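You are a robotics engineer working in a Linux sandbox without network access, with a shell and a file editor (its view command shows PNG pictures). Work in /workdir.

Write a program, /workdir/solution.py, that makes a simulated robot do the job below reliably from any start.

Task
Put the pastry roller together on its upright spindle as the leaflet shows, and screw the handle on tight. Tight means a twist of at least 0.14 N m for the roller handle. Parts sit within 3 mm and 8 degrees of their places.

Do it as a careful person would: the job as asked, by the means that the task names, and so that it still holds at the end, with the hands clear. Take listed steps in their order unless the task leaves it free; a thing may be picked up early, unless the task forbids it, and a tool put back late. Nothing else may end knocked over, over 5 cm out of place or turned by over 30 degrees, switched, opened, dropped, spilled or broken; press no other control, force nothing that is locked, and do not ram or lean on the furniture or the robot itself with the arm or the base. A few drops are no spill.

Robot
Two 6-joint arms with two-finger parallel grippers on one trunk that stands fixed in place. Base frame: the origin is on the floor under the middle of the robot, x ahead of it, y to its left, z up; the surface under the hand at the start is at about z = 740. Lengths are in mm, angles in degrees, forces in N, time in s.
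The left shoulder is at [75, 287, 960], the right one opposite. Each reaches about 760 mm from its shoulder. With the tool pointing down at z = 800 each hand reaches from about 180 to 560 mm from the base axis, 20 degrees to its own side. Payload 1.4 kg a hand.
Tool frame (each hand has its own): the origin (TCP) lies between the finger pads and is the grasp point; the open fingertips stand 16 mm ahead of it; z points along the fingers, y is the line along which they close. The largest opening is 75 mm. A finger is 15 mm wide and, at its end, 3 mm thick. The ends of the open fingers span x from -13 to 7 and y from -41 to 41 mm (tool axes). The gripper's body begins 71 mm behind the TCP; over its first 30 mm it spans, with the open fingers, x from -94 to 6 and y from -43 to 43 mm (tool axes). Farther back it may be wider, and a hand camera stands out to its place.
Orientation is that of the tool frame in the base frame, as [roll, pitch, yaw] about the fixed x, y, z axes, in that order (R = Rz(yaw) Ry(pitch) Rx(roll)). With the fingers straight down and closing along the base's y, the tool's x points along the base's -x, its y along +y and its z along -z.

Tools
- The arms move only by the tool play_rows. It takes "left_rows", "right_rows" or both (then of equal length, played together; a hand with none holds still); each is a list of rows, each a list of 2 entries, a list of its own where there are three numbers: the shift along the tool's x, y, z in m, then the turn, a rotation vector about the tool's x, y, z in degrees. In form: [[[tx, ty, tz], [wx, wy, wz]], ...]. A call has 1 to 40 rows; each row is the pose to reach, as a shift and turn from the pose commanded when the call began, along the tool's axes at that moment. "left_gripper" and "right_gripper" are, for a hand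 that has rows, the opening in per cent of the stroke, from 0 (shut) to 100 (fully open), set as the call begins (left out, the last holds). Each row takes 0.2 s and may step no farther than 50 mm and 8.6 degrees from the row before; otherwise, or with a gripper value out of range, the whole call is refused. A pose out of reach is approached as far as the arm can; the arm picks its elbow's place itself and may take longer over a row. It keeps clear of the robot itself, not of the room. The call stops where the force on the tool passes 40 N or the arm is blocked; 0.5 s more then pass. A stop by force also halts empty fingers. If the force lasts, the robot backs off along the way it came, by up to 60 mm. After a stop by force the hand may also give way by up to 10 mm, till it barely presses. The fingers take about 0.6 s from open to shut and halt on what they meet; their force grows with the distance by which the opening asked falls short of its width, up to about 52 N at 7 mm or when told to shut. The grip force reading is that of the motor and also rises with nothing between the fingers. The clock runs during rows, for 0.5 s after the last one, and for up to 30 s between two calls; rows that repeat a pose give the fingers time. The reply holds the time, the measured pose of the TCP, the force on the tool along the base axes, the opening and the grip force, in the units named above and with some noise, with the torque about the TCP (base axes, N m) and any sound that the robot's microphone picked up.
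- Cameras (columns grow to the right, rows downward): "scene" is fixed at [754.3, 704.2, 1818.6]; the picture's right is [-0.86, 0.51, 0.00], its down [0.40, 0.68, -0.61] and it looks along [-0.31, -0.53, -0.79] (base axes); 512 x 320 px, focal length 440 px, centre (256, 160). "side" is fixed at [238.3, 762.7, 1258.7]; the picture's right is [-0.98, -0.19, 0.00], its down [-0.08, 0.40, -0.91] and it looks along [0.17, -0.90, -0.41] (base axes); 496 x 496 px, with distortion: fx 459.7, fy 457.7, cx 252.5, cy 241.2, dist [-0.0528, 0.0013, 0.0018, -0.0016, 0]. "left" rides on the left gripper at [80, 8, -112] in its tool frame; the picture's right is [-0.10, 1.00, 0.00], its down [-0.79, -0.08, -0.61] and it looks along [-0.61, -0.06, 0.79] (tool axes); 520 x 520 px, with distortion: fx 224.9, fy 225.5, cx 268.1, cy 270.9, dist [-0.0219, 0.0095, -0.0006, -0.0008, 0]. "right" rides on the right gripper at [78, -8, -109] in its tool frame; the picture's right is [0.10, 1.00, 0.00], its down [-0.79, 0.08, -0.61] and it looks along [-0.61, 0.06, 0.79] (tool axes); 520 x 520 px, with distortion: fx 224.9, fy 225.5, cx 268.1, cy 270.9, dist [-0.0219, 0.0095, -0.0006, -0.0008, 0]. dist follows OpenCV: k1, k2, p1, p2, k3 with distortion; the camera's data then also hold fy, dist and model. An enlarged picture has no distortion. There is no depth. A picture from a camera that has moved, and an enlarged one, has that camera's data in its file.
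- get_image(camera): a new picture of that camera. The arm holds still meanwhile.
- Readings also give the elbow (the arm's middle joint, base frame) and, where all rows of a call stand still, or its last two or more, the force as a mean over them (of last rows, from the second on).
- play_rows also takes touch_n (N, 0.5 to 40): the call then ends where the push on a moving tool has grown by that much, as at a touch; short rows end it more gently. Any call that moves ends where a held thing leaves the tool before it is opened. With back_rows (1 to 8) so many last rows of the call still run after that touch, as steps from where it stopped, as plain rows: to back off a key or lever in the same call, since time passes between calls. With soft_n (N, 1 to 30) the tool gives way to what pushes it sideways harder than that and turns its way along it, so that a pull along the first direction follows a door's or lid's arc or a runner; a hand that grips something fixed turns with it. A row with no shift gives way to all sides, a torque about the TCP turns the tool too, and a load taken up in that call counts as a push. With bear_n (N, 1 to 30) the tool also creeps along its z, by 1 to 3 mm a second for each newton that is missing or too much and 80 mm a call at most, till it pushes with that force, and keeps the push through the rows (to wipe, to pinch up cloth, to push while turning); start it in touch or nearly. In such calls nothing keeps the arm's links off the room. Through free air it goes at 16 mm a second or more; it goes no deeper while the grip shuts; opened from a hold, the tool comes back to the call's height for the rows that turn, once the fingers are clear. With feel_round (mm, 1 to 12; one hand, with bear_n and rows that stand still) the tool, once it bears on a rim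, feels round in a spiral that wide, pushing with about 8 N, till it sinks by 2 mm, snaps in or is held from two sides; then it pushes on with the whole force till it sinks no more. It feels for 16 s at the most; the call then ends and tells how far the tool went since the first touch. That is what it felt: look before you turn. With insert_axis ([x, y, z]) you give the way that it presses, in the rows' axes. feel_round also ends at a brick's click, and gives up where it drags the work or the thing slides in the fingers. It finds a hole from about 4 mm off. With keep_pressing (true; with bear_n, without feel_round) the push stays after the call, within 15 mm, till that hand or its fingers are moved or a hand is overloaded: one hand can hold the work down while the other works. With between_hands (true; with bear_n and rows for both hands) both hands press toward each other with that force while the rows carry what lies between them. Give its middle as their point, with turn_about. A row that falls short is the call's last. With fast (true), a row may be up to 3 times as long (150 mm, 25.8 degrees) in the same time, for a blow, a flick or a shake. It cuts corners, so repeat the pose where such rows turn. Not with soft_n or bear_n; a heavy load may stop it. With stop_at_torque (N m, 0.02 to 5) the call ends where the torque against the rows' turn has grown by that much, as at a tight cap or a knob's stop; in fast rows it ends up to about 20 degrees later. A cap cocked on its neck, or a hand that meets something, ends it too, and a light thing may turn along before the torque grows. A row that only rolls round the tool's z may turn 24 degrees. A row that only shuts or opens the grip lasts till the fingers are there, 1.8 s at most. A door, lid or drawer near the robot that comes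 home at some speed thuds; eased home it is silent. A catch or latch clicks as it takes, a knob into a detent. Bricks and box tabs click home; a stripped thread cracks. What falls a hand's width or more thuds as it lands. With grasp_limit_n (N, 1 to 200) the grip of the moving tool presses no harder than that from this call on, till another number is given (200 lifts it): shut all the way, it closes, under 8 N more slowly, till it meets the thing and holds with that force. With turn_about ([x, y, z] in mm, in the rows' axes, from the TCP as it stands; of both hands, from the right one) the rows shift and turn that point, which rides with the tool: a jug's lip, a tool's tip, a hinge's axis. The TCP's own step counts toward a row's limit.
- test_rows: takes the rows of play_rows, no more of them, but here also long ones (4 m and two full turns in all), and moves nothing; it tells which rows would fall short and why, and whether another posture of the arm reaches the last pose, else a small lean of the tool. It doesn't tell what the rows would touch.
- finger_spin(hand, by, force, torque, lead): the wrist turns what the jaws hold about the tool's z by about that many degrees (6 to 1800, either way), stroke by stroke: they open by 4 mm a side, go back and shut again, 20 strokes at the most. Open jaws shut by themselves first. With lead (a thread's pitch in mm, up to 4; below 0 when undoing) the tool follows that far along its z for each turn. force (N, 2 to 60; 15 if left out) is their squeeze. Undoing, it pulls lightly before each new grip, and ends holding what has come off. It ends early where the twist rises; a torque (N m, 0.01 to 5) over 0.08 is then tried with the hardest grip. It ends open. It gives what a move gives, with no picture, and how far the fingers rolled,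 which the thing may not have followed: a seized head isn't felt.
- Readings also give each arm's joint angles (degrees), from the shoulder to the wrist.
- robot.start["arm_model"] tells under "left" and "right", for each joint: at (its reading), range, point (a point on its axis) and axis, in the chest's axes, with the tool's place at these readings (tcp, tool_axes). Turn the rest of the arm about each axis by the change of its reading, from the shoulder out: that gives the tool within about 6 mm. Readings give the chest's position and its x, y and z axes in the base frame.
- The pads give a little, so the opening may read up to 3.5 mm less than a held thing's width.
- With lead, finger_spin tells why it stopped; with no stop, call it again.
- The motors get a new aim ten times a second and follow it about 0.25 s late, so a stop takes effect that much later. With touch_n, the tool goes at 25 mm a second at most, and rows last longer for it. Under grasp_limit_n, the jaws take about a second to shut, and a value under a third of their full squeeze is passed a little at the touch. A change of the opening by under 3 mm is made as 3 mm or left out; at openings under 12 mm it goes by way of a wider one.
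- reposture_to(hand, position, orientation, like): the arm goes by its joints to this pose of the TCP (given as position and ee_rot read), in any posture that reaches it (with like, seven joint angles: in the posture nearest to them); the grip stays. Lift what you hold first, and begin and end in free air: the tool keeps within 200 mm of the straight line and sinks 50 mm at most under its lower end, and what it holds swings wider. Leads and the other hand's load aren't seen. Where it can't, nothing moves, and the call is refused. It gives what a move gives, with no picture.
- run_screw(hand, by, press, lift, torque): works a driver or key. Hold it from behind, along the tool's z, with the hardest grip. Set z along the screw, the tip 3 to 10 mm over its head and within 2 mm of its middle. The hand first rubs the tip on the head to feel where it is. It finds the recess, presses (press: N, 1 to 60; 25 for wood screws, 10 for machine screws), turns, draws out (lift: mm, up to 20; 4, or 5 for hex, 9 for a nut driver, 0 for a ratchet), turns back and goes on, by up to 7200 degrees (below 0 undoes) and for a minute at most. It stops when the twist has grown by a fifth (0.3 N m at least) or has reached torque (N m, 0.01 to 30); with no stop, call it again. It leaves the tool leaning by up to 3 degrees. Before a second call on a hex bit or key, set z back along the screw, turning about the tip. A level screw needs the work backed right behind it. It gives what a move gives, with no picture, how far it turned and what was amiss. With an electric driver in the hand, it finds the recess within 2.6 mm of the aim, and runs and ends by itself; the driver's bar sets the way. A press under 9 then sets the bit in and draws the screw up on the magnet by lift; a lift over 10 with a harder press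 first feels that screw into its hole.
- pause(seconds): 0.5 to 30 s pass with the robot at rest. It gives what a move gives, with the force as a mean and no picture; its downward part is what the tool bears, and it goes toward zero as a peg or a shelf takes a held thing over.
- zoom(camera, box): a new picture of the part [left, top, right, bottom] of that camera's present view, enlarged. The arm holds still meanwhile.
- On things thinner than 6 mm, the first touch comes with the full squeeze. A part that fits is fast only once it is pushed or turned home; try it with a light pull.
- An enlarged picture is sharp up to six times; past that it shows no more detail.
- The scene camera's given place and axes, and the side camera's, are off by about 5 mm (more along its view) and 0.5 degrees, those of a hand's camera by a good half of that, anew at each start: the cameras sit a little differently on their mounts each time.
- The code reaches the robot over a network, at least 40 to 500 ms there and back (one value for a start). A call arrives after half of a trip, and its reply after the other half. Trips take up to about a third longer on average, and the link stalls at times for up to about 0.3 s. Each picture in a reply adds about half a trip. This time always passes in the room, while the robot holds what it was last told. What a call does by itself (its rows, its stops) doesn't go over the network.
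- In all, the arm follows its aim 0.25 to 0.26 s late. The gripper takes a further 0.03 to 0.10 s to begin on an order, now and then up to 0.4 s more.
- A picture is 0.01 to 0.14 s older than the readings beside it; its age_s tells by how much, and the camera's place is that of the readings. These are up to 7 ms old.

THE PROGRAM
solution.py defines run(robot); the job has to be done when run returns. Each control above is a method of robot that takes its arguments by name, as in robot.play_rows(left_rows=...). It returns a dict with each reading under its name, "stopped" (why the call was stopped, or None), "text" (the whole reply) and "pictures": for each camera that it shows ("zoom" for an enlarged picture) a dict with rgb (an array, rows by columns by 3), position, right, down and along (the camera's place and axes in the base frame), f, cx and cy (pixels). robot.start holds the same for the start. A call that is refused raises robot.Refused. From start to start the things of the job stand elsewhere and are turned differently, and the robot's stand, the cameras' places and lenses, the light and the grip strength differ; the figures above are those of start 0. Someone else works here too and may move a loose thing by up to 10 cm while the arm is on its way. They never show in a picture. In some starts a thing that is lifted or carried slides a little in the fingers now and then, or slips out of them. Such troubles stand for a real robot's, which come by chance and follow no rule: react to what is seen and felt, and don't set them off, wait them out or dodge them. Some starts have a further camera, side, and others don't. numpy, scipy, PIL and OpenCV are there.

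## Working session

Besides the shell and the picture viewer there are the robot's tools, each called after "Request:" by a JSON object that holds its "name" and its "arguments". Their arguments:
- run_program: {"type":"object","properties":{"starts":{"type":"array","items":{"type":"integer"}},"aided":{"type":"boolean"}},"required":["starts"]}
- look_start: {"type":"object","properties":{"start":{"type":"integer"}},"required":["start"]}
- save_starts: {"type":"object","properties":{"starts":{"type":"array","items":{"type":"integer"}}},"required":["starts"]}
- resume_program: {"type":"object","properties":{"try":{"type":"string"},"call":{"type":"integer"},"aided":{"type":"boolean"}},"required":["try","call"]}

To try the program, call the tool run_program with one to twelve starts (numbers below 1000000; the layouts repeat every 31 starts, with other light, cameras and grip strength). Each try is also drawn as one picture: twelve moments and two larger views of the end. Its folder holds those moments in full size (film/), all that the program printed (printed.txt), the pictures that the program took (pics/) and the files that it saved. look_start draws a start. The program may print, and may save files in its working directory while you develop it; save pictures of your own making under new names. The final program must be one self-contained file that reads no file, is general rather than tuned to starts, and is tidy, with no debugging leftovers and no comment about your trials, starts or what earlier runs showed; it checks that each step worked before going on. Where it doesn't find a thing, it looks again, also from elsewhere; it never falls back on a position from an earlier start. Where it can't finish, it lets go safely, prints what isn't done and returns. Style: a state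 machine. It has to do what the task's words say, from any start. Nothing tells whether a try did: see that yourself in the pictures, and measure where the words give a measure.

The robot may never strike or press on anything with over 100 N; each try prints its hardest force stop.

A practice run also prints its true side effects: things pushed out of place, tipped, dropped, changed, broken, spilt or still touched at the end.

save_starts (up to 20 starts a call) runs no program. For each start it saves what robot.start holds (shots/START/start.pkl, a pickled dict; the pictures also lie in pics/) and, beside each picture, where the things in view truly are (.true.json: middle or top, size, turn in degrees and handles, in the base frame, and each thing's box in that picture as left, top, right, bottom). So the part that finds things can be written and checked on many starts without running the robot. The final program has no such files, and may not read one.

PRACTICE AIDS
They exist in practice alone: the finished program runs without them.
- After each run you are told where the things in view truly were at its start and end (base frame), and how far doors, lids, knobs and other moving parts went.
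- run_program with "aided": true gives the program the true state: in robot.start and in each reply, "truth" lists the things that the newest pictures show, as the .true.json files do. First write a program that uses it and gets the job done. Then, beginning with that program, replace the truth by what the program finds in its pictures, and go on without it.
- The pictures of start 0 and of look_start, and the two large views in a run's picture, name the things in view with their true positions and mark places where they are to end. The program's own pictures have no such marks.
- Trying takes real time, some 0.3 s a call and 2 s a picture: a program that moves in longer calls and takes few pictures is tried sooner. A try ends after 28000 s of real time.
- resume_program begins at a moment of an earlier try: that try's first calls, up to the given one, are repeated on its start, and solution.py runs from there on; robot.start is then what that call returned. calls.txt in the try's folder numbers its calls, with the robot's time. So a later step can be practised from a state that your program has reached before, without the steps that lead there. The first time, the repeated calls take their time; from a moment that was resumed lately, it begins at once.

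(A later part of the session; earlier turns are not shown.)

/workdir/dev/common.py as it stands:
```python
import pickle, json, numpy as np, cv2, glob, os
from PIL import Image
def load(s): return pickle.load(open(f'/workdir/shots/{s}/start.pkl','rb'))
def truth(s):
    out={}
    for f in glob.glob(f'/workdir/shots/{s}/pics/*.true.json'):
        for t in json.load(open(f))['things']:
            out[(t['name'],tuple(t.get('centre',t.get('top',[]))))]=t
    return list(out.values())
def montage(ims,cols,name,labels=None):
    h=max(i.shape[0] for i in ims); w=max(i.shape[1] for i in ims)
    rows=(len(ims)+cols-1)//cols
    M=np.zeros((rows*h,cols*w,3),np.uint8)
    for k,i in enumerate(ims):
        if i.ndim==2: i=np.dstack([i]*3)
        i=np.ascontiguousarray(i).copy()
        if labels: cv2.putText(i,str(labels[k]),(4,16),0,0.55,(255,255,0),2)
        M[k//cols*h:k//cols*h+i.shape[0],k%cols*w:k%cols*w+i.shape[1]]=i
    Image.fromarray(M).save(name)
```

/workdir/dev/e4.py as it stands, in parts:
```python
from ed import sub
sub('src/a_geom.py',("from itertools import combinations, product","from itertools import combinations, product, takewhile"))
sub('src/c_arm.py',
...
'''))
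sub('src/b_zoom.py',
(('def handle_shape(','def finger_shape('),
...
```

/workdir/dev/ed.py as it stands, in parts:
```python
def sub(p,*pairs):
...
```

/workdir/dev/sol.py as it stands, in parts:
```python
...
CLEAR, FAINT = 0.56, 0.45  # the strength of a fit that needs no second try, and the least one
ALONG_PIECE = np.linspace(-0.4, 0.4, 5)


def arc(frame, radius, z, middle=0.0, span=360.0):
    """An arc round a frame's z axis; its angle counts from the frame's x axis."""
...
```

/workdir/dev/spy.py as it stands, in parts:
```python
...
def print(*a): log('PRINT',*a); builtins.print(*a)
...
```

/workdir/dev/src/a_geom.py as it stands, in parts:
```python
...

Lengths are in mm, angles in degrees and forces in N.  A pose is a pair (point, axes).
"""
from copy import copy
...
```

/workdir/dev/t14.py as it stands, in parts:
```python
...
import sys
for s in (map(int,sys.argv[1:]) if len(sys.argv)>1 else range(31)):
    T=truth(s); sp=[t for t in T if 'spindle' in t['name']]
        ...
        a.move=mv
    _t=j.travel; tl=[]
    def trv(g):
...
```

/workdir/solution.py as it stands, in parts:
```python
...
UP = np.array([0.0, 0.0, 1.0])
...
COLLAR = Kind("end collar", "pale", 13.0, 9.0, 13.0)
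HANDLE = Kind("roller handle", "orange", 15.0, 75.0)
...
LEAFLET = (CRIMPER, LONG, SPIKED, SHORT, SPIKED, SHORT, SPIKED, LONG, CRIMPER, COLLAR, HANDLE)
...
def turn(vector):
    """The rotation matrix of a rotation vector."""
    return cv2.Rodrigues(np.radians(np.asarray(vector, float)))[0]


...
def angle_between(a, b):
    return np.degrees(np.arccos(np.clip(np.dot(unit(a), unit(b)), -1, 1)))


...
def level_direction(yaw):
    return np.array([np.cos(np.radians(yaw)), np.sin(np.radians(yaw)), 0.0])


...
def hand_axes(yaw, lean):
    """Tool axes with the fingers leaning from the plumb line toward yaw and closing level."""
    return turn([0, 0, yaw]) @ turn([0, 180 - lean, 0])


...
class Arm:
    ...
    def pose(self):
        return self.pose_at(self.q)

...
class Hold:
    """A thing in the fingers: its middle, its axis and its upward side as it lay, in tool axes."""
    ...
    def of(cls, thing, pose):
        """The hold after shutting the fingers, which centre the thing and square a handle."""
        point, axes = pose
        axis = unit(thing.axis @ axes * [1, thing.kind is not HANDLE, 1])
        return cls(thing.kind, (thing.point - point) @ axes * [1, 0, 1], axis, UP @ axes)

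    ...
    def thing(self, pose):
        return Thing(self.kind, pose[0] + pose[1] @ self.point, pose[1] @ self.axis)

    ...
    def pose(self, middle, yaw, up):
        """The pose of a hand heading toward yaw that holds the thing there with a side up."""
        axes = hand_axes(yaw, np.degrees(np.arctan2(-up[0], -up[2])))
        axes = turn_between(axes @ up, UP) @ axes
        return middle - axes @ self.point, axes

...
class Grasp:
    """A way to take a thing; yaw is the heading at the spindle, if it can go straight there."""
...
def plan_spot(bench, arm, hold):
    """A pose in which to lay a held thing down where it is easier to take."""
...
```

```bash
cd /workdir/dev && cat > e6.py <<'E'
from ed import sub
sub('src/b_zoom.py',("ALONG_PIECE = np.linspace(-0.4, 0.4, 5)\n",'''ALONG_PIECE = np.linspace(-0.4, 0.4, 5)
# From coarse to fine: the blur, the span searched sideways, and the share of the other reaches.
FIT_STAGES = (0.45, None, 1.0), (0.25, 0.6, 0.7), (0.14, 0.25, 0.25), (0.12, 0.08, 0.08)
'''))
sub('src/a_geom.py',('''Lengths are in mm, angles in degrees and forces in N.  A pose is a pair (point, axes).
''','''The work is done by the state machine Job, at the end of this file:

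    at first       calibrate
    for each part  choose > approach > take (> lay_aside > choose) > align > enter (> retry > align)
    for a ring     thread > inspect
    for the handle engage > regrip > screw (> regrip) > finish
    on a setback   recover > survey or revisit; after too many setbacks, give_up

Lengths are in mm, angles in degrees and forces in N.  A pose is a pair (point, axes).
'''))
E
python3 e6.py && ./build.sh && python3 lint.py && python3 t77.py && python3 t14.py 6 29 | cut -c1-200 && python3 t72.py | tail -4 && diff <(cat src_v7/*.py) sol.py | grep -c '^[<>]'; cmp sol.py ../solution.py && echo clean build; grep -n "#" sol.py | grep -v "# ---" | cut -c1-400 | sed 's/.*#/#/' | head -60
```

```text
1997 lines; [(100, 0), (104, 0), (108, 0), (110, 0)]
(array([ 657.8, -142.1,  749.2]), array([-0.6,  0.8,  0. ]), np.float64(0.5260895923901421)) [([659.0, -140.0, 754.0], -52.0)]
6 r25 r25 r25 r25 r25 l40 r30 r30 r25 l40 r35* [ 440. -240.] r-10 rows 691 4s route max 0.3 med 0.07
29 l51(5) r25 l25 r25 l25 l25 r25 r25 l-30* [420. 160.] l25 nb r-10* [ 440. -220.] r-35(6)* [ 320. -180.] r25 r-10 rows 810 26s route max 0.3 med 0.08
crimping wheel [521.8 140.  746. ] False False 18.639779587055443
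['roller handle']
486 [(array([504.6, 154. , 754. ]), 90)]
514 [(array([439.1, 202.2, 753. ]), -135)]
233
clean build
# The leaflet's order on the spindle, from the bottom up.
# where the first wheel rests
# where the plain shaft ends and its thread begins
# the handle's steel end
# midway between the fingers' near corners, tool axes
# about where the hand's camera is
# where the last two axes cross, in the tool frame
# redness, blueness and lightness against the table's wood
# Wood in any light: its colour deepens in the shade.
# What of a lying ring shows in its colour: height of its middle, width, and thickness.
# A shape is an array of short pieces of edge, each five points in space.
# the strength of a fit that needs no second try, and the least one
# From coarse to fine: the blur, the span searched sideways, and the share of the other reaches.
# search the whole reach, without the turns
# refine, with each piece moving only across itself
# A joint's aim less its reading, while the joint turns back and while it turns forth.
# a posture in the middle of the arm's reach
# zero errors of the joints
# from the arm's given place to its true one
# what adds to that shift near the thing that is being taken
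# from the camera's given place to its true one, tool axes
# where this arm has seen the spindle's tip
# A row that falls short ends the call too, but only the reply's text says so.
# a joint that stays put keeps its aim
# How large errors are likely to be: an arm's joints and its TCP; a fixed camera's axes and place.
# sections: z, farthest x, thickness
# the slab on which the arms stand
# the camera's stalk
# cut the corners
# how high the fingertips stand over a thing before they go down to it
# how far the open hand draws back from the spindle
# beyond these the hand would meet the table
# Where the left hand looks from (the right one mirrors it): place, heading and lean.
# steps in depth, of which a picture tells least
# gaps from collar to handle: on the thread, and home
# N m, with a margin for the readings
# the hand's heading there
# where this arm sees the spindle's tip
# how often the part has missed the tip
# how often the hand has come back to look for it
# how far to each side the hand swings the handle
# the collar's top, seen from angles of that swing
# the torque read along each stroke
# the grip for turning it
# the last visit to the spindle, till its part is seen in place
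# whatever went wrong, the hand must get clear
# a handle's colours vouch for its fit
# the first look was a wide one
```

Request:
{"name": "run_program", "arguments": {"starts": [1240,1273,1305,1338,1375,1409,1445,1477,1515,1549,1567,1590]}}

```text
start 1240: the program ran to its end; ended at 908 s after 611 calls; force stops 0; side effects: none; picture: runs/032_start1240/film.png
truly, at the start (base frame, mm): crimping wheel middle [302.0, -81.0, 746.0], turned -143.0 degrees; long spacer middle [345.0, 32.0, 749.0], turned 100.0 degrees; spiked wheel middle [570.0, -32.0, 746.0], turned -45.0 degrees; short spacer middle [312.0, -226.0, 745.0], turned -35.0 degrees; spiked wheel middle [523.0, 67.0, 746.0], turned -76.0 degrees; short spacer middle [478.0, -103.0, 745.0], turned -49.0 degrees; spiked wheel middle [303.0, 110.0, 746.0], turned -160.0 degrees; long spacer middle [565.0, -103.0, 749.0], turned 113.0 degrees; crimping wheel middle [441.0, 155.0, 746.0], turned -119.0 degrees; end collar middle [327.0, -286.0, 744.0], turned 49.0 degrees; roller handle middle [395.0, -223.0, 754.0], turned -113.0 degrees; roller spindle middle [434.0, -31.0, 853.0], turned -94.0 degrees; long card divider middle [417.0, 302.0, 766.0], turned -4.0 degrees; short card divider middle [420.0, 338.0, 766.0], turned -4.0 degrees; divider stand middle [421.0, 356.0, 750.0], turned -94.0 degrees; short card divider middle [422.0, 374.0, 766.0], turned -4.0 degrees
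truly, at the end (base frame, mm): crimping wheel middle [435.0, -31.0, 932.0], turned -152.0 degrees; long spacer middle [435.0, -31.0, 844.0], turned 86.0 degrees; spiked wheel middle [434.0, -31.0, 881.0], turned -39.0 degrees; short spacer middle [434.0, -31.0, 870.0], turned -38.0 degrees; spiked wheel middle [435.0, -31.0, 902.0], turned -90.0 degrees; short spacer middle [434.0, -31.0, 891.0], turned -120.0 degrees; spiked wheel middle [435.0, -31.0, 859.0], turned 173.0 degrees; long spacer middle [435.0, -31.0, 917.0], turned 126.0 degrees; crimping wheel middle [435.0, -31.0, 829.0], turned -145.0 degrees; end collar middle [435.0, -31.0, 943.0], turned 60.0 degrees; roller handle middle [434.0, -31.0, 987.0], turned -144.0 degrees; long card divider middle [417.0, 302.0, 766.0], turned -4.0 degrees; short card divider middle [420.0, 338.0, 766.0], turned -4.0 degrees; short card divider middle [422.0, 374.0, 766.0], turned -4.0 degrees; short card divider middle [425.0, 410.0, 766.0], turned -4.0 degrees; divider stand middle [421.0, 356.0, 750.0], turned -94.0 degrees
The roller is assembled and its handle is tight.

start 1273: the program ran to its end; ended at 1010 s after 649 calls; force stops 1, the hardest at 40 N; side effects: none; picture: runs/032_start1273/film.png
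truly, at the start (base frame, mm): crimping wheel middle [310.0, 3.0, 746.0], turned 60.0 degrees; long spacer middle [480.0, 148.0, 749.0], turned -96.0 degrees; spiked wheel middle [467.0, 37.0, 746.0], turned 58.0 degrees; short spacer middle [381.0, -317.0, 745.0], turned 141.0 degrees; spiked wheel middle [374.0, 147.0, 746.0], turned 130.0 degrees; short spacer middle [487.0, -67.0, 745.0], turned 166.0 degrees; spiked wheel middle [281.0, -100.0, 746.0], turned 71.0 degrees; long spacer middle [343.0, -385.0, 749.0], turned 57.0 degrees; crimping wheel middle [467.0, -205.0, 746.0], turned 28.0 degrees; end collar middle [587.0, -162.0, 744.0], turned -116.0 degrees; roller handle middle [291.0, -288.0, 754.0], turned -124.0 degrees; short card divider middle [348.0, 367.0, 766.0], turned 2.0 degrees; roller spindle middle [407.0, -70.0, 853.0], turned -88.0 degrees; short card divider middle [349.0, 331.0, 766.0], turned 2.0 degrees; mooncake tin lid middle [461.0, 583.0, 851.0], turned to 112.0 degrees (shut 0.0, open 112.0); short card divider middle [351.0, 295.0, 766.0], turned 2.0 degrees
truly, at the end (base frame, mm): crimping wheel middle [407.0, -70.0, 829.0], turned 41.0 degrees; long spacer middle [406.0, -70.0, 917.0], turned -125.0 degrees; spiked wheel middle [406.0, -70.0, 902.0], turned 55.0 degrees; short spacer middle [407.0, -70.0, 870.0], turned 174.0 degrees; spiked wheel middle [407.0, -70.0, 859.0], turned 108.0 degrees; short spacer middle [407.0, -70.0, 891.0], turned 176.0 degrees; spiked wheel middle [406.0, -70.0, 881.0], turned 80.0 degrees; long spacer middle [407.0, -70.0, 844.0], turned 128.0 degrees; crimping wheel middle [406.0, -70.0, 932.0], turned 45.0 degrees; end collar middle [406.0, -70.0, 943.0], turned -113.0 degrees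; roller handle middle [407.0, -70.0, 987.0], turned -179.0 degrees; short card divider middle [349.0, 331.0, 766.0], turned 2.0 degrees; short card divider middle [351.0, 295.0, 766.0], turned 2.0 degrees; short card divider middle [348.0, 367.0, 766.0], turned 2.0 degrees; long card divider middle [352.0, 259.0, 766.0], turned 2.0 degrees; divider stand middle [350.0, 313.0, 750.0], turned -88.0 degrees
truly, parts that move: mooncake tin lid turns from 0 (shut) to 112 (open) degrees: 112 at the start, 112 to 112 on the way, 112 at the end
The roller is assembled and its handle is tight.

start 1305: the program ran to its end; ended at 1010 s after 687 calls; force stops 0; side effects: none; picture: runs/032_start1305/film.png
truly, at the start (base frame, mm): crimping wheel middle [438.0, 52.0, 746.0], turned 82.0 degrees; long spacer middle [547.0, 57.0, 749.0], turned 32.0 degrees; spiked wheel middle [479.0, 152.0, 746.0], turned -147.0 degrees; short spacer middle [366.0, -178.0, 745.0], turned -117.0 degrees; spiked wheel middle [611.0, -11.0, 746.0], turned -62.0 degrees; short spacer middle [408.0, -44.0, 745.0], turned 30.0 degrees; spiked wheel middle [344.0, 102.0, 746.0], turned 170.0 degrees; long spacer middle [633.0, -176.0, 749.0], turned -82.0 degrees; crimping wheel middle [550.0, -184.0, 746.0], turned 87.0 degrees; end collar middle [356.0, -127.0, 744.0], turned 34.0 degrees; roller handle middle [524.0, -319.0, 754.0], turned 48.0 degrees; short card divider middle [451.0, 384.0, 766.0], turned 2.0 degrees; short card divider middle [452.0, 348.0, 766.0], turned 2.0 degrees; short card divider middle [453.0, 312.0, 766.0], turned 2.0 degrees; divider stand middle [453.0, 330.0, 750.0], turned -88.0 degrees; long card divider middle [455.0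, 276.0, 766.0], turned 2.0 degrees
truly, at the end (base frame, mm): crimping wheel middle [507.0, -53.0, 932.0], turned 74.0 degrees; long spacer middle [507.0, -54.0, 917.0], turned 16.0 degrees; spiked wheel middle [507.0, -54.0, 859.0], turned -168.0 degrees; short spacer middle [507.0, -54.0, 891.0], turned -138.0 degrees; spiked wheel middle [507.0, -54.0, 902.0], turned -56.0 degrees; short spacer middle [507.0, -54.0, 870.0], turned 25.0 degrees; spiked wheel middle [507.0, -54.0, 881.0], turned 129.0 degrees; long spacer middle [507.0, -54.0, 844.0], turned -102.0 degrees; crimping wheel middle [507.0, -54.0, 829.0], turned 100.0 degrees; end collar middle [507.0, -53.0, 943.0], turned 45.0 degrees; roller handle middle [507.0, -54.0, 987.0], turned -155.0 degrees; short card divider middle [453.0, 312.0, 766.0], turned 2.0 degrees; short card divider middle [452.0, 348.0, 766.0], turned 2.0 degrees; long card divider middle [455.0, 276.0, 766.0], turned 2.0 degrees; short card divider middle [451.0, 384.0, 766.0], turned 2.0 degrees; divider stand middle [453.0, 330.0, 750.0], turned -88.0 degrees
The roller is assembled and its handle is tight.

start 1338: the program ran to its end; ended at 948 s after 614 calls; force stops 0; side effects: none; picture: runs/032_start1338/film.png
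truly, at the start (base frame, mm): crimping wheel middle [492.0, 143.0, 746.0], turned -177.0 degrees; long spacer middle [296.0, -103.0, 749.0], turned 42.0 degrees; spiked wheel middle [450.0, 245.0, 746.0], turned 22.0 degrees; short spacer middle [573.0, -219.0, 745.0], turned -175.0 degrees; spiked wheel middle [606.0, 170.0, 746.0], turned 79.0 degrees; short spacer middle [659.0, -84.0, 745.0], turned 130.0 degrees; spiked wheel middle [377.0, 95.0, 746.0], turned 1.0 degrees; long spacer middle [689.0, -28.0, 749.0], turned -37.0 degrees; crimping wheel middle [377.0, -70.0, 746.0], turned -102.0 degrees; end collar middle [583.0, 39.0, 744.0], turned -83.0 degrees; roller handle middle [484.0, -178.0, 754.0], turned 9.0 degrees; roller spindle middle [501.0, 4.0, 853.0], turned -89.0 degrees; long card divider middle [456.0, 334.0, 766.0], turned 1.0 degrees; short card divider middle [455.0, 370.0, 766.0], turned 1.0 degrees; divider stand middle [455.0, 388.0, 750.0], turned -89.0 degrees; short card divider middle [454.0, 406.0, 766.0], turned 1.0 degrees
truly, at the end (base frame, mm): crimping wheel middle [501.0, 4.0, 829.0], turned 162.0 degrees; long spacer middle [502.0, 4.0, 844.0], turned 120.0 degrees; spiked wheel middle [501.0, 4.0, 859.0], turned -15.0 degrees; short spacer middle [501.0, 4.0, 870.0], turned -147.0 degrees; spiked wheel middle [501.0, 4.0, 902.0], turned 56.0 degrees; short spacer middle [501.0, 4.0, 891.0], turned 134.0 degrees; spiked wheel middle [501.0, 4.0, 881.0], turned 4.0 degrees; long spacer middle [501.0, 4.0, 917.0], turned -30.0 degrees; crimping wheel middle [501.0, 4.0, 932.0], turned -90.0 degrees; end collar middle [501.0, 4.0, 943.0], turned -57.0 degrees; roller handle middle [501.0, 4.0, 987.0], turned -148.0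 degrees; long card divider middle [456.0, 334.0, 766.0], turned 1.0 degrees; short card divider middle [455.0, 370.0, 766.0], turned 1.0 degrees; short card divider middle [454.0, 406.0, 766.0], turned 1.0 degrees; divider stand middle [455.0, 388.0, 750.0], turned -89.0 degrees; short card divider middle [454.0, 442.0, 766.0], turned 1.0 degrees
The roller is assembled and its handle is tight.

start 1375: the program ran to its end; ended at 994 s after 700 calls; force stops 0; side effects: none; picture: runs/032_start1375/film.png
truly, at the start (base frame, mm): crimping wheel middle [357.0, -156.0, 746.0], turned 74.0 degrees; long spacer middle [578.0, 104.0, 749.0], turned -37.0 degrees; spiked wheel middle [489.0, 111.0, 746.0], turned 152.0 degrees; short spacer middle [331.0, -11.0, 745.0], turned -21.0 degrees; spiked wheel middle [549.0, 222.0, 746.0], turned 126.0 degrees; short spacer middle [383.0, 71.0, 745.0], turned -147.0 degrees; spiked wheel middle [285.0, 181.0, 746.0], turned -50.0 degrees; long spacer middle [596.0, -86.0, 749.0], turned -10.0 degrees; crimping wheel middle [267.0, 71.0, 746.0], turned -151.0 degrees; end collar middle [304.0, -85.0, 744.0], turned -157.0 degrees; roller handle middle [535.0, -177.0, 754.0], turned 158.0 degrees; roller spindle middle [452.0, -20.0, 853.0], turned -87.0 degrees; long card divider middle [395.0, 309.0, 766.0], turned 3.0 degrees; short card divider middle [393.0, 345.0, 766.0], turned 3.0 degrees; short card divider middle [391.0, 380.0, 766.0], turned 3.0 degrees; divider stand middle [392.0, 362.0, 750.0], turned -87.0 degrees
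truly, at the end (base frame, mm): crimping wheel middle [452.0, -20.0, 829.0], turned 82.0 degrees; long spacer middle [451.0, -20.0, 917.0], turned -58.0 degrees; spiked wheel middle [452.0, -20.0, 881.0], turned 133.0 degrees; short spacer middle [452.0, -20.0, 870.0], turned -38.0 degrees; spiked wheel middle [451.0, -20.0, 902.0], turned 94.0 degrees; short spacer middle [451.0, -20.0, 891.0], turned -152.0 degrees; spiked wheel middle [452.0, -20.0, 859.0], turned -81.0 degrees; long spacer middle [452.0, -20.0, 844.0], turned -2.0 degrees; crimping wheel middle [451.0, -20.0, 932.0], turned 151.0 degrees; end collar middle [451.0, -20.0, 943.0], turned -168.0 degrees; roller handle middle [452.0, -20.0, 987.0], turned -148.0 degrees; long card divider middle [395.0, 309.0, 766.0], turned 3.0 degrees; short card divider middle [393.0, 345.0, 766.0], turned 3.0 degrees; short card divider middle [391.0, 380.0, 766.0], turned 3.0 degrees; short card divider middle [390.0, 416.0, 766.0], turned 3.0 degrees; divider stand middle [392.0, 362.0, 750.0], turned -87.0 degrees
The roller is assembled and its handle is tight.

start 1409: the program ran to its end; ended at 742 s after 535 calls; force stops 0; side effects: none; picture: runs/032_start1409/film.png
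truly, at the start (base frame, mm): crimping wheel middle [532.0, 90.0, 746.0], turned 72.0 degrees; long spacer middle [496.0, 10.0, 749.0], turned 161.0 degrees; spiked wheel middle [387.0, -116.0, 746.0], turned -166.0 degrees; short spacer middle [639.0, -270.0, 745.0], turned -35.0 degrees; spiked wheel middle [405.0, -20.0, 746.0], turned -115.0 degrees; short spacer middle [671.0, -398.0, 745.0], turned 65.0 degrees; spiked wheel middle [578.0, -23.0, 746.0], turned -28.0 degrees; long spacer middle [515.0, -244.0, 749.0], turned 172.0 degrees; crimping wheel middle [388.0, -308.0, 746.0], turned 29.0 degrees; end collar middle [693.0, -1.0, 744.0], turned -85.0 degrees; roller handle middle [540.0, -362.0, 754.0], turned 5.0 degrees; short card divider middle [506.0, 313.0, 766.0], turned -2.0 degrees; short card divider middle [505.0, 277.0, 766.0], turned -2.0 degrees; short card divider middle [503.0, 241.0, 766.0], turned -2.0 degrees; divider stand middle [504.0, 259.0, 750.0], turned -92.0 degrees; mooncake tin middle [535.0, 523.0, 761.0], turned -92.0 degrees
truly, at the end (base frame, mm): crimping wheel middle [528.0, -127.0, 932.0], turned 53.0 degrees; long spacer middle [527.0, -127.0, 917.0], turned 145.0 degrees; spiked wheel middle [527.0, -127.0, 859.0], turned -175.0 degrees; short spacer middle [527.0, -127.0, 870.0], turned -17.0 degrees; spiked wheel middle [527.0, -127.0, 881.0], turned -137.0 degrees; short spacer middle [527.0, -127.0, 891.0], turned 92.0 degrees; spiked wheel middle [527.0, -127.0, 902.0], turned -36.0 degrees; long spacer middle [527.0, -127.0, 844.0], turned -171.0 degrees; crimping wheel middle [527.0, -127.0, 829.0], turned 51.0 degrees; end collar middle [680.0, 1.0, 744.0], turned -88.0 degrees; roller handle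 middle [540.0, -362.0, 754.0], turned 5.0 degrees; short card divider middle [506.0, 313.0, 766.0], turned -2.0 degrees; short card divider middle [505.0, 277.0, 766.0], turned -2.0 degrees; short card divider middle [503.0, 241.0, 766.0], turned -2.0 degrees; long card divider middle [501.0, 205.0, 766.0], turned -2.0 degrees; divider stand middle [504.0, 259.0, 750.0], turned -92.0 degrees
Setback: the fingers did not come down round the end collar.
Setback: there is no free spot for the end collar.
Setback: there is no free spot for the end collar.
Setback: there is no free spot for the end collar.
Setback: there is no free spot for the end collar.
Setback: there is no free spot for the end collar.
Setback: there is no free spot for the end collar.
Setback: there is no free spot for the end collar.
Setback: there is no free spot for the end collar.
Setback: there is no free spot for the end collar.
Setback: there is no free spot for the end collar.
Setback: there is no free spot for the end collar.
Setback: there is no free spot for the end collar.
Setback: there is no free spot for the end collar.
Setback: there is no free spot for the end collar.
Setback: there is no free spot for the end collar.
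Setback: there is no free spot for the end collar.
Setback: there is no free spot for the end collar.
Setback: there is no free spot for the end collar.
Setback: there is no free spot for the end collar.
Setback: there is no free spot for the end collar.
Setback: there is no free spot for the end collar.
Setback: there is no free spot for the end collar.
Setback: there is no free spot for the end collar.
Setback: there is no free spot for the end collar.
While drawing clear: there is no free spot for the end collar.
Not done: the end collar is not on; the roller handle is not on; the handle is not tight.

start 1445: the program ran to its end; ended at 968 s after 677 calls; force stops 0; side effects: none; picture: runs/032_start1445/film.png
truly, at the start (base frame, mm): crimping wheel middle [300.0, -97.0, 746.0], turned -7.0 degrees; long spacer middle [414.0, -336.0, 749.0], turned -120.0 degrees; spiked wheel middle [256.0, 121.0, 746.0], turned -140.0 degrees; short spacer middle [478.0, -322.0, 745.0], turned -20.0 degrees; spiked wheel middle [225.0, -221.0, 746.0], turned -133.0 degrees; short spacer middle [470.0, -419.0, 745.0], turned 158.0 degrees; spiked wheel middle [520.0, -50.0, 746.0], turned -92.0 degrees; long spacer middle [313.0, -221.0, 749.0], turned -79.0 degrees; crimping wheel middle [479.0, -208.0, 746.0], turned 45.0 degrees; end collar middle [400.0, 11.0, 744.0], turned -96.0 degrees; roller handle middle [282.0, 23.0, 754.0], turned -143.0 degrees; roller spindle middle [381.0, -129.0, 853.0], turned -93.0 degrees; long card divider middle [356.0, 203.0, 766.0], turned -3.0 degrees; short card divider middle [358.0, 239.0, 766.0], turned -3.0 degrees; divider stand middle [358.0, 257.0, 750.0], turned -93.0 degrees; short card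 divider middle [359.0, 275.0, 766.0], turned -3.0 degrees
truly, at the end (base frame, mm): crimping wheel middle [381.0, -130.0, 932.0], turned -14.0 degrees; long spacer middle [381.0, -129.0, 844.0], turned -83.0 degrees; spiked wheel middle [381.0, -129.0, 881.0], turned -113.0 degrees; short spacer middle [381.0, -130.0, 870.0], turned 6.0 degrees; spiked wheel middle [381.0, -130.0, 902.0], turned -108.0 degrees; short spacer middle [381.0, -130.0, 891.0], turned -133.0 degrees; spiked wheel middle [381.0, -130.0, 859.0], turned -76.0 degrees; long spacer middle [381.0, -129.0, 917.0], turned -96.0 degrees; crimping wheel middle [381.0, -129.0, 829.0], turned 55.0 degrees; end collar middle [381.0, -130.0, 943.0], turned -121.0 degrees; roller handle middle [381.0, -129.0, 987.0], turned 123.0 degrees; short card divider middle [361.0, 311.0, 766.0], turned -3.0 degrees; short card divider middle [359.0, 275.0, 766.0], turned -3.0 degrees; short card divider middle [358.0, 239.0, 766.0], turned -3.0 degrees; long card divider middle [356.0, 203.0, 766.0], turned -3.0 degrees; roller spindle middle [381.0, -129.0, 853.0], turned -97.0 degrees
The roller is assembled and its handle is tight.

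start 1477: the program ran to its end; ended at 1423 s after 874 calls; force stops 0; side effects: none; picture: runs/032_start1477/film.png
truly, at the start (base frame, mm): crimping wheel middle [371.0, 168.0, 746.0], turned 18.0 degrees; long spacer middle [454.0, -238.0, 749.0], turned 76.0 degrees; spiked wheel middle [502.0, -74.0, 746.0], turned 124.0 degrees; short spacer middle [662.0, -70.0, 745.0], turned 47.0 degrees; spiked wheel middle [566.0, 197.0, 746.0], turned 12.0 degrees; short spacer middle [567.0, -188.0, 745.0], turned 34.0 degrees; spiked wheel middle [434.0, 263.0, 746.0], turned 29.0 degrees; long spacer middle [502.0, -192.0, 749.0], turned 119.0 degrees; crimping wheel middle [385.0, -17.0, 746.0], turned 56.0 degrees; end collar middle [635.0, 140.0, 744.0], turned 28.0 degrees; roller handle middle [733.0, 162.0, 754.0], turned -163.0 degrees; long card divider middle [509.0, 378.0, 766.0], turned 1.0 degrees; roller spindle middle [553.0, 48.0, 853.0], turned -89.0 degrees; short card divider middle [509.0, 414.0, 766.0], turned 1.0 degrees; short card divider middle [508.0, 450.0, 766.0], turned 1.0 degrees; divider stand middle [508.0, 432.0, 750.0], turned -89.0 degrees
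truly, at the end (base frame, mm): crimping wheel middle [553.0, 48.0, 932.0], turned 51.0 degrees; long spacer middle [553.0, 48.0, 917.0], turned 122.0 degrees; spiked wheel middle [553.0, 48.0, 902.0], turned 133.0 degrees; short spacer middle [553.0, 48.0, 891.0], turned 82.0 degrees; spiked wheel middle [553.0, 48.0, 881.0], turned 13.0 degrees; short spacer middle [553.0, 48.0, 870.0], turned 66.0 degrees; spiked wheel middle [554.0, 48.0, 859.0], turned 4.0 degrees; long spacer middle [554.0, 48.0, 844.0], turned 138.0 degrees; crimping wheel middle [553.0, 48.0, 829.0], turned 96.0 degrees; end collar middle [553.0, 48.0, 943.0], turned 7.0 degrees; roller handle middle [553.0, 48.0, 987.0], turned 147.0 degrees; long card divider middle [509.0, 378.0, 766.0], turned 1.0 degrees; short card divider middle [509.0, 414.0, 766.0], turned 1.0 degrees; short card divider middle [508.0, 450.0, 766.0], turned 1.0 degrees; divider stand middle [508.0, 432.0, 750.0], turned -89.0 degrees
Setback: the roller handle does not show where it was seen.
Setback: the right arm was held up: a pose was out of its reach.
The roller is assembled and its handle is tight.

start 1515: the program ran to its end; ended at 1163 s after 691 calls; force stops 0; side effects: none; picture: runs/032_start1515/film.png
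truly, at the start (base frame, mm): crimping wheel middle [481.0, 130.0, 746.0], turned -180.0 degrees; long spacer middle [658.0, 87.0, 749.0], turned -41.0 degrees; spiked wheel middle [393.0, 193.0, 746.0], turned 28.0 degrees; short spacer middle [640.0, -274.0, 745.0], turned -102.0 degrees; spiked wheel middle [620.0, 157.0, 746.0], turned 19.0 degrees; short spacer middle [558.0, -155.0, 745.0], turned 136.0 degrees; spiked wheel middle [337.0, 25.0, 746.0], turned -75.0 degrees; long spacer middle [335.0, -85.0, 749.0], turned -95.0 degrees; crimping wheel middle [328.0, 101.0, 746.0], turned 7.0 degrees; end collar middle [387.0, 93.0, 744.0], turned 118.0 degrees; roller handle middle [420.0, -91.0, 754.0], turned -58.0 degrees; long card divider middle [426.0, 325.0, 766.0], turned 6.0 degrees; short card divider middle [422.0, 361.0, 766.0], turned 6.0 degrees; roller spindle middle [501.0, 0.0, 853.0], turned -84.0 degrees; short card divider middle [419.0, 397.0, 766.0], turned 6.0 degrees; divider stand middle [421.0, 379.0, 750.0], turned -84.0 degrees
truly, at the end (base frame, mm): crimping wheel middle [501.0, 0.0, 829.0], turned 162.0 degrees; long spacer middle [501.0, 0.0, 917.0], turned -63.0 degrees; spiked wheel middle [500.0, 0.0, 881.0], turned 7.0 degrees; short spacer middle [500.0, 0.0, 891.0], turned -77.0 degrees; spiked wheel middle [501.0, 0.0, 902.0], turned -6.0 degrees; short spacer middle [501.0, 0.0, 870.0], turned 148.0 degrees; spiked wheel middle [501.0, 0.0, 859.0], turned -59.0 degrees; long spacer middle [501.0, 0.0, 844.0], turned -106.0 degrees; crimping wheel middle [501.0, 1.0, 932.0], turned 9.0 degrees; end collar middle [501.0, 1.0, 943.0], turned 106.0 degrees; roller handle middle [501.0, 0.0, 987.0], turned -145.0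 degrees; long card divider middle [426.0, 325.0, 766.0], turned 6.0 degrees; short card divider middle [422.0, 361.0, 766.0], turned 6.0 degrees; short card divider middle [419.0, 397.0, 766.0], turned 6.0 degrees; short card divider middle [415.0, 433.0, 766.0], turned 6.0 degrees; divider stand middle [421.0, 379.0, 750.0], turned -84.0 degrees
The roller is assembled and its handle is tight.

start 1549: the program ran to its end; ended at 913 s after 623 calls; force stops 0; side effects: none; picture: runs/032_start1549/film.png
truly, at the start (base frame, mm): crimping wheel middle [572.0, -113.0, 746.0], turned -58.0 degrees; long spacer middle [584.0, -226.0, 749.0], turned 95.0 degrees; spiked wheel middle [512.0, 137.0, 746.0], turned -95.0 degrees; short spacer middle [304.0, -219.0, 745.0], turned -126.0 degrees; spiked wheel middle [274.0, -131.0, 746.0], turned -143.0 degrees; short spacer middle [314.0, -67.0, 745.0], turned -71.0 degrees; spiked wheel middle [318.0, 145.0, 746.0], turned 34.0 degrees; long spacer middle [407.0, 49.0, 749.0], turned -10.0 degrees; crimping wheel middle [564.0, 19.0, 746.0], turned -39.0 degrees; end collar middle [379.0, -398.0, 744.0], turned 33.0 degrees; roller handle middle [508.0, -255.0, 754.0], turned 38.0 degrees; roller spindle middle [433.0, -101.0, 853.0], turned -93.0 degrees; short card divider middle [419.0, 340.0, 766.0], turned -3.0 degrees; short card divider middle [417.0, 304.0, 766.0], turned -3.0 degrees; mooncake tin middle [451.0, 549.0, 761.0], turned -93.0 degrees; short card divider middle [415.0, 268.0, 766.0], turned -3.0 degrees
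truly, at the end (base frame, mm): crimping wheel middle [433.0, -101.0, 829.0], turned -52.0 degrees; long spacer middle [433.0, -101.0, 917.0], turned 112.0 degrees; spiked wheel middle [433.0, -101.0, 902.0], turned -125.0 degrees; short spacer middle [433.0, -101.0, 891.0], turned -141.0 degrees; spiked wheel middle [433.0, -101.0, 881.0], turned -175.0 degrees; short spacer middle [433.0, -100.0, 870.0], turned -85.0 degrees; spiked wheel middle [433.0, -101.0, 859.0], turned -1.0 degrees; long spacer middle [433.0, -101.0, 844.0], turned -32.0 degrees; crimping wheel middle [433.0, -101.0, 932.0], turned -40.0 degrees; end collar middle [433.0, -101.0, 943.0], turned 75.0 degrees; roller handle middle [433.0, -101.0, 987.0], turned -151.0 degrees; short card divider middle [417.0, 304.0, 766.0], turned -3.0 degrees; short card divider middle [419.0, 340.0, 766.0], turned -3.0 degrees; short card divider middle [415.0, 268.0, 766.0], turned -3.0 degrees; long card divider middle [413.0, 232.0, 766.0], turned -3.0 degrees; divider stand middle [416.0, 286.0, 750.0], turned -93.0 degrees
The roller is assembled and its handle is tight.

start 1567: the program ran to its end; ended at 1335 s after 693 calls; force stops 0; side effects: none; picture: runs/032_start1567/film.png
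truly, at the start (base frame, mm): crimping wheel middle [250.0, 94.0, 746.0], turned 27.0 degrees; long spacer middle [206.0, -119.0, 749.0], turned 24.0 degrees; spiked wheel middle [249.0, -26.0, 746.0], turned -179.0 degrees; short spacer middle [511.0, -132.0, 745.0], turned 21.0 degrees; spiked wheel middle [254.0, 195.0, 746.0], turned 167.0 degrees; short spacer middle [309.0, -18.0, 745.0], turned 17.0 degrees; spiked wheel middle [404.0, 223.0, 746.0], turned 121.0 degrees; long spacer middle [460.0, -28.0, 749.0], turned -177.0 degrees; crimping wheel middle [428.0, 121.0, 746.0], turned 13.0 degrees; end collar middle [312.0, -134.0, 744.0], turned -92.0 degrees; roller handle middle [285.0, -213.0, 754.0], turned 113.0 degrees; roller spindle middle [384.0, -42.0, 853.0], turned -88.0 degrees; long card divider middle [333.0, 288.0, 766.0], turned 2.0 degrees; short card divider middle [332.0, 323.0, 766.0], turned 2.0 degrees; short card divider middle [331.0, 359.0, 766.0], turned 2.0 degrees; divider stand middle [332.0, 341.0, 750.0], turned -88.0 degrees
truly, at the end (base frame, mm): crimping wheel middle [384.0, -42.0, 932.0], turned -25.0 degrees; long spacer middle [384.0, -42.0, 917.0], turned -43.0 degrees; spiked wheel middle [384.0, -42.0, 902.0], turned 161.0 degrees; short spacer middle [384.0, -42.0, 870.0], turned 34.0 degrees; spiked wheel middle [384.0, -42.0, 881.0], turned 109.0 degrees; short spacer middle [384.0, -42.0, 891.0], turned 8.0 degrees; spiked wheel middle [384.0, -42.0, 859.0], turned 86.0 degrees; long spacer middle [384.0, -42.0, 844.0], turned 176.0 degrees; crimping wheel middle [384.0, -42.0, 829.0], turned -10.0 degrees; end collar middle [384.0, -42.0, 943.0], turned -88.0 degrees; roller handle middle [384.0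, -42.0, 987.0], turned -137.0 degrees; short card divider middle [332.0, 323.0, 766.0], turned 2.0 degrees; long card divider middle [333.0, 288.0, 766.0], turned 2.0 degrees; short card divider middle [331.0, 359.0, 766.0], turned 2.0 degrees; short card divider middle [330.0, 395.0, 766.0], turned 2.0 degrees; divider stand middle [332.0, 341.0, 750.0], turned -88.0 degrees
Setback: the crimping wheel does not show where it was seen.
The roller is assembled and its handle is tight.

start 1590: the program ran to its end; ended at 1047 s after 708 calls; force stops 0; side effects: none; picture: runs/032_start1590/film.png
truly, at the start (base frame, mm): crimping wheel middle [566.0, 182.0, 746.0], turned 105.0 degrees; long spacer middle [416.0, -49.0, 749.0], turned 85.0 degrees; spiked wheel middle [362.0, 271.0, 746.0], turned 82.0 degrees; short spacer middle [524.0, -177.0, 745.0], turned -54.0 degrees; spiked wheel middle [623.0, 50.0, 746.0], turned 98.0 degrees; short spacer middle [690.0, 18.0, 745.0], turned 120.0 degrees; spiked wheel middle [439.0, -162.0, 746.0], turned -124.0 degrees; long spacer middle [459.0, 109.0, 749.0], turned -145.0 degrees; crimping wheel middle [436.0, 193.0, 746.0], turned 0.0 degrees; end collar middle [530.0, -113.0, 744.0], turned -142.0 degrees; roller handle middle [601.0, -121.0, 754.0], turned 101.0 degrees; roller spindle middle [520.0, 25.0, 853.0], turned -84.0 degrees; long card divider middle [444.0, 350.0, 766.0], turned 6.0 degrees; short card divider middle [440.0, 386.0, 766.0], turned 6.0 degrees; divider stand middle [438.0, 404.0, 750.0], turned -84.0 degrees; short card divider middle [436.0, 421.0, 766.0], turned 6.0 degrees
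truly, at the end (base frame, mm): crimping wheel middle [521.0, 25.0, 932.0], turned 85.0 degrees; long spacer middle [520.0, 25.0, 844.0], turned 110.0 degrees; spiked wheel middle [520.0, 25.0, 881.0], turned 73.0 degrees; short spacer middle [520.0, 26.0, 870.0], turned -29.0 degrees; spiked wheel middle [520.0, 25.0, 902.0], turned 134.0 degrees; short spacer middle [520.0, 25.0, 891.0], turned 145.0 degrees; spiked wheel middle [520.0, 25.0, 859.0], turned -109.0 degrees; long spacer middle [520.0, 25.0, 917.0], turned -139.0 degrees; crimping wheel middle [521.0, 25.0, 829.0], turned -18.0 degrees; end collar middle [521.0, 25.0, 943.0], turned -132.0 degrees; roller handle middle [520.0, 25.0, 987.0], turned -113.0 degrees; long card divider middle [444.0, 350.0, 766.0], turned 6.0 degrees; short card divider middle [440.0, 386.0, 766.0], turned 6.0 degrees; short card divider middle [436.0, 421.0, 766.0], turned 6.0 degrees; short card divider middle [432.0, 457.0, 766.0], turned 6.0 degrees; divider stand middle [438.0, 404.0, 750.0], turned -84.0 degrees
The roller is assembled and its handle is tight.
```

View /workdir/runs/032_start1409/film.png

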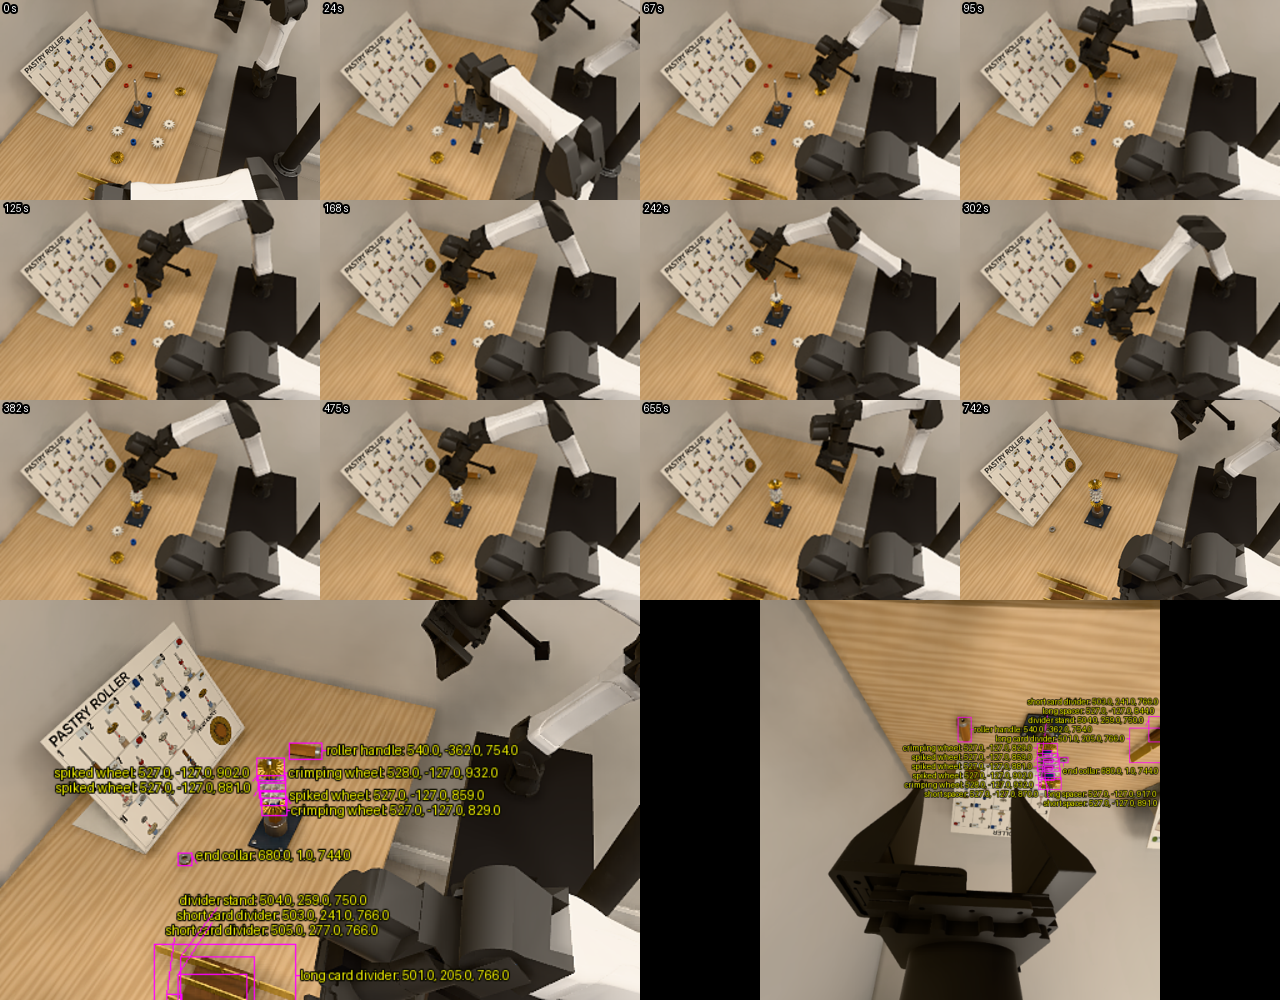

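```bash
cd /workdir/dev && cp ../solution.py solution_032.py; ls ../runs/032_start1409; tail -22 ../runs/032_start1409/calls.txt | cut -c1-170; cat > t78.py <<'E'
exec(open('t14.py').read().split("    _t=j.travel")[0].replace("(map(int,sys.argv[1:]) if len(sys.argv)>1 else range(31))","[14]"))
th=[t for t in b.things if t.kind is COLLAR][0]; b.things=[t for t in b.things if t.kind is HANDLE]; b.stack=list(LEAFLET[:9]); a=j.arms[0]
for lean,roll in((51,0),(53,0),(53.5,0),(54,0),(56,0),(53,2),(52,3),(-35,0),(-39,3)):
    g=Grasp(a,th,turn(roll*level_direction(-25))@hand_axes(-25,lean),50); h=Hold.of(th,g.pose())
    try: p=plan_spot(b,a,h); print(lean,roll,h.thing(p).point,'tilt',round(angle_between(h.thing(p).axis,UP),1))
    except Setback as e: print(lean,roll,e)
E
python3 t78.py
```

```text
calls.txt
film
film.png
pics
printed.txt
solution.py
514 694.4 s play_rows
515 694.5 s test_rows
516 695.9 s play_rows
517 696.0 s test_rows
518 697.5 s play_rows
519 697.6 s zoom
520 699.7 s play_rows
521 699.8 s test_rows
522 703.1 s play_rows
523 703.6 s test_rows
524 706.4 s play_rows
525 706.9 s test_rows
526 709.4 s play_rows
527 710.0 s test_rows
528 712.0 s play_rows
529 721.7 s test_rows
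530 727.8 s play_rows
531 729.8 s play_rows
532 729.9 s test_rows
533 733.9 s play_rows
534 734.1 s test_rows
535 741.8 s play_rows
51 0 [400.  80. 744.] tilt 0.0
53 0 [400.  80. 744.] tilt 0.0
53.5 0 [400.  80. 744.] tilt 0.0
54 0 there is no free spot for the end collar
56 0 there is no free spot for the end collar
53 2 [400.  80. 744.] tilt 0.0
52 3 [420. 120. 744.] tilt 0.0
-35 0 [400. 140. 744.] tilt 0.0
-39 3 [380. 120. 744.] tilt 0.0
```

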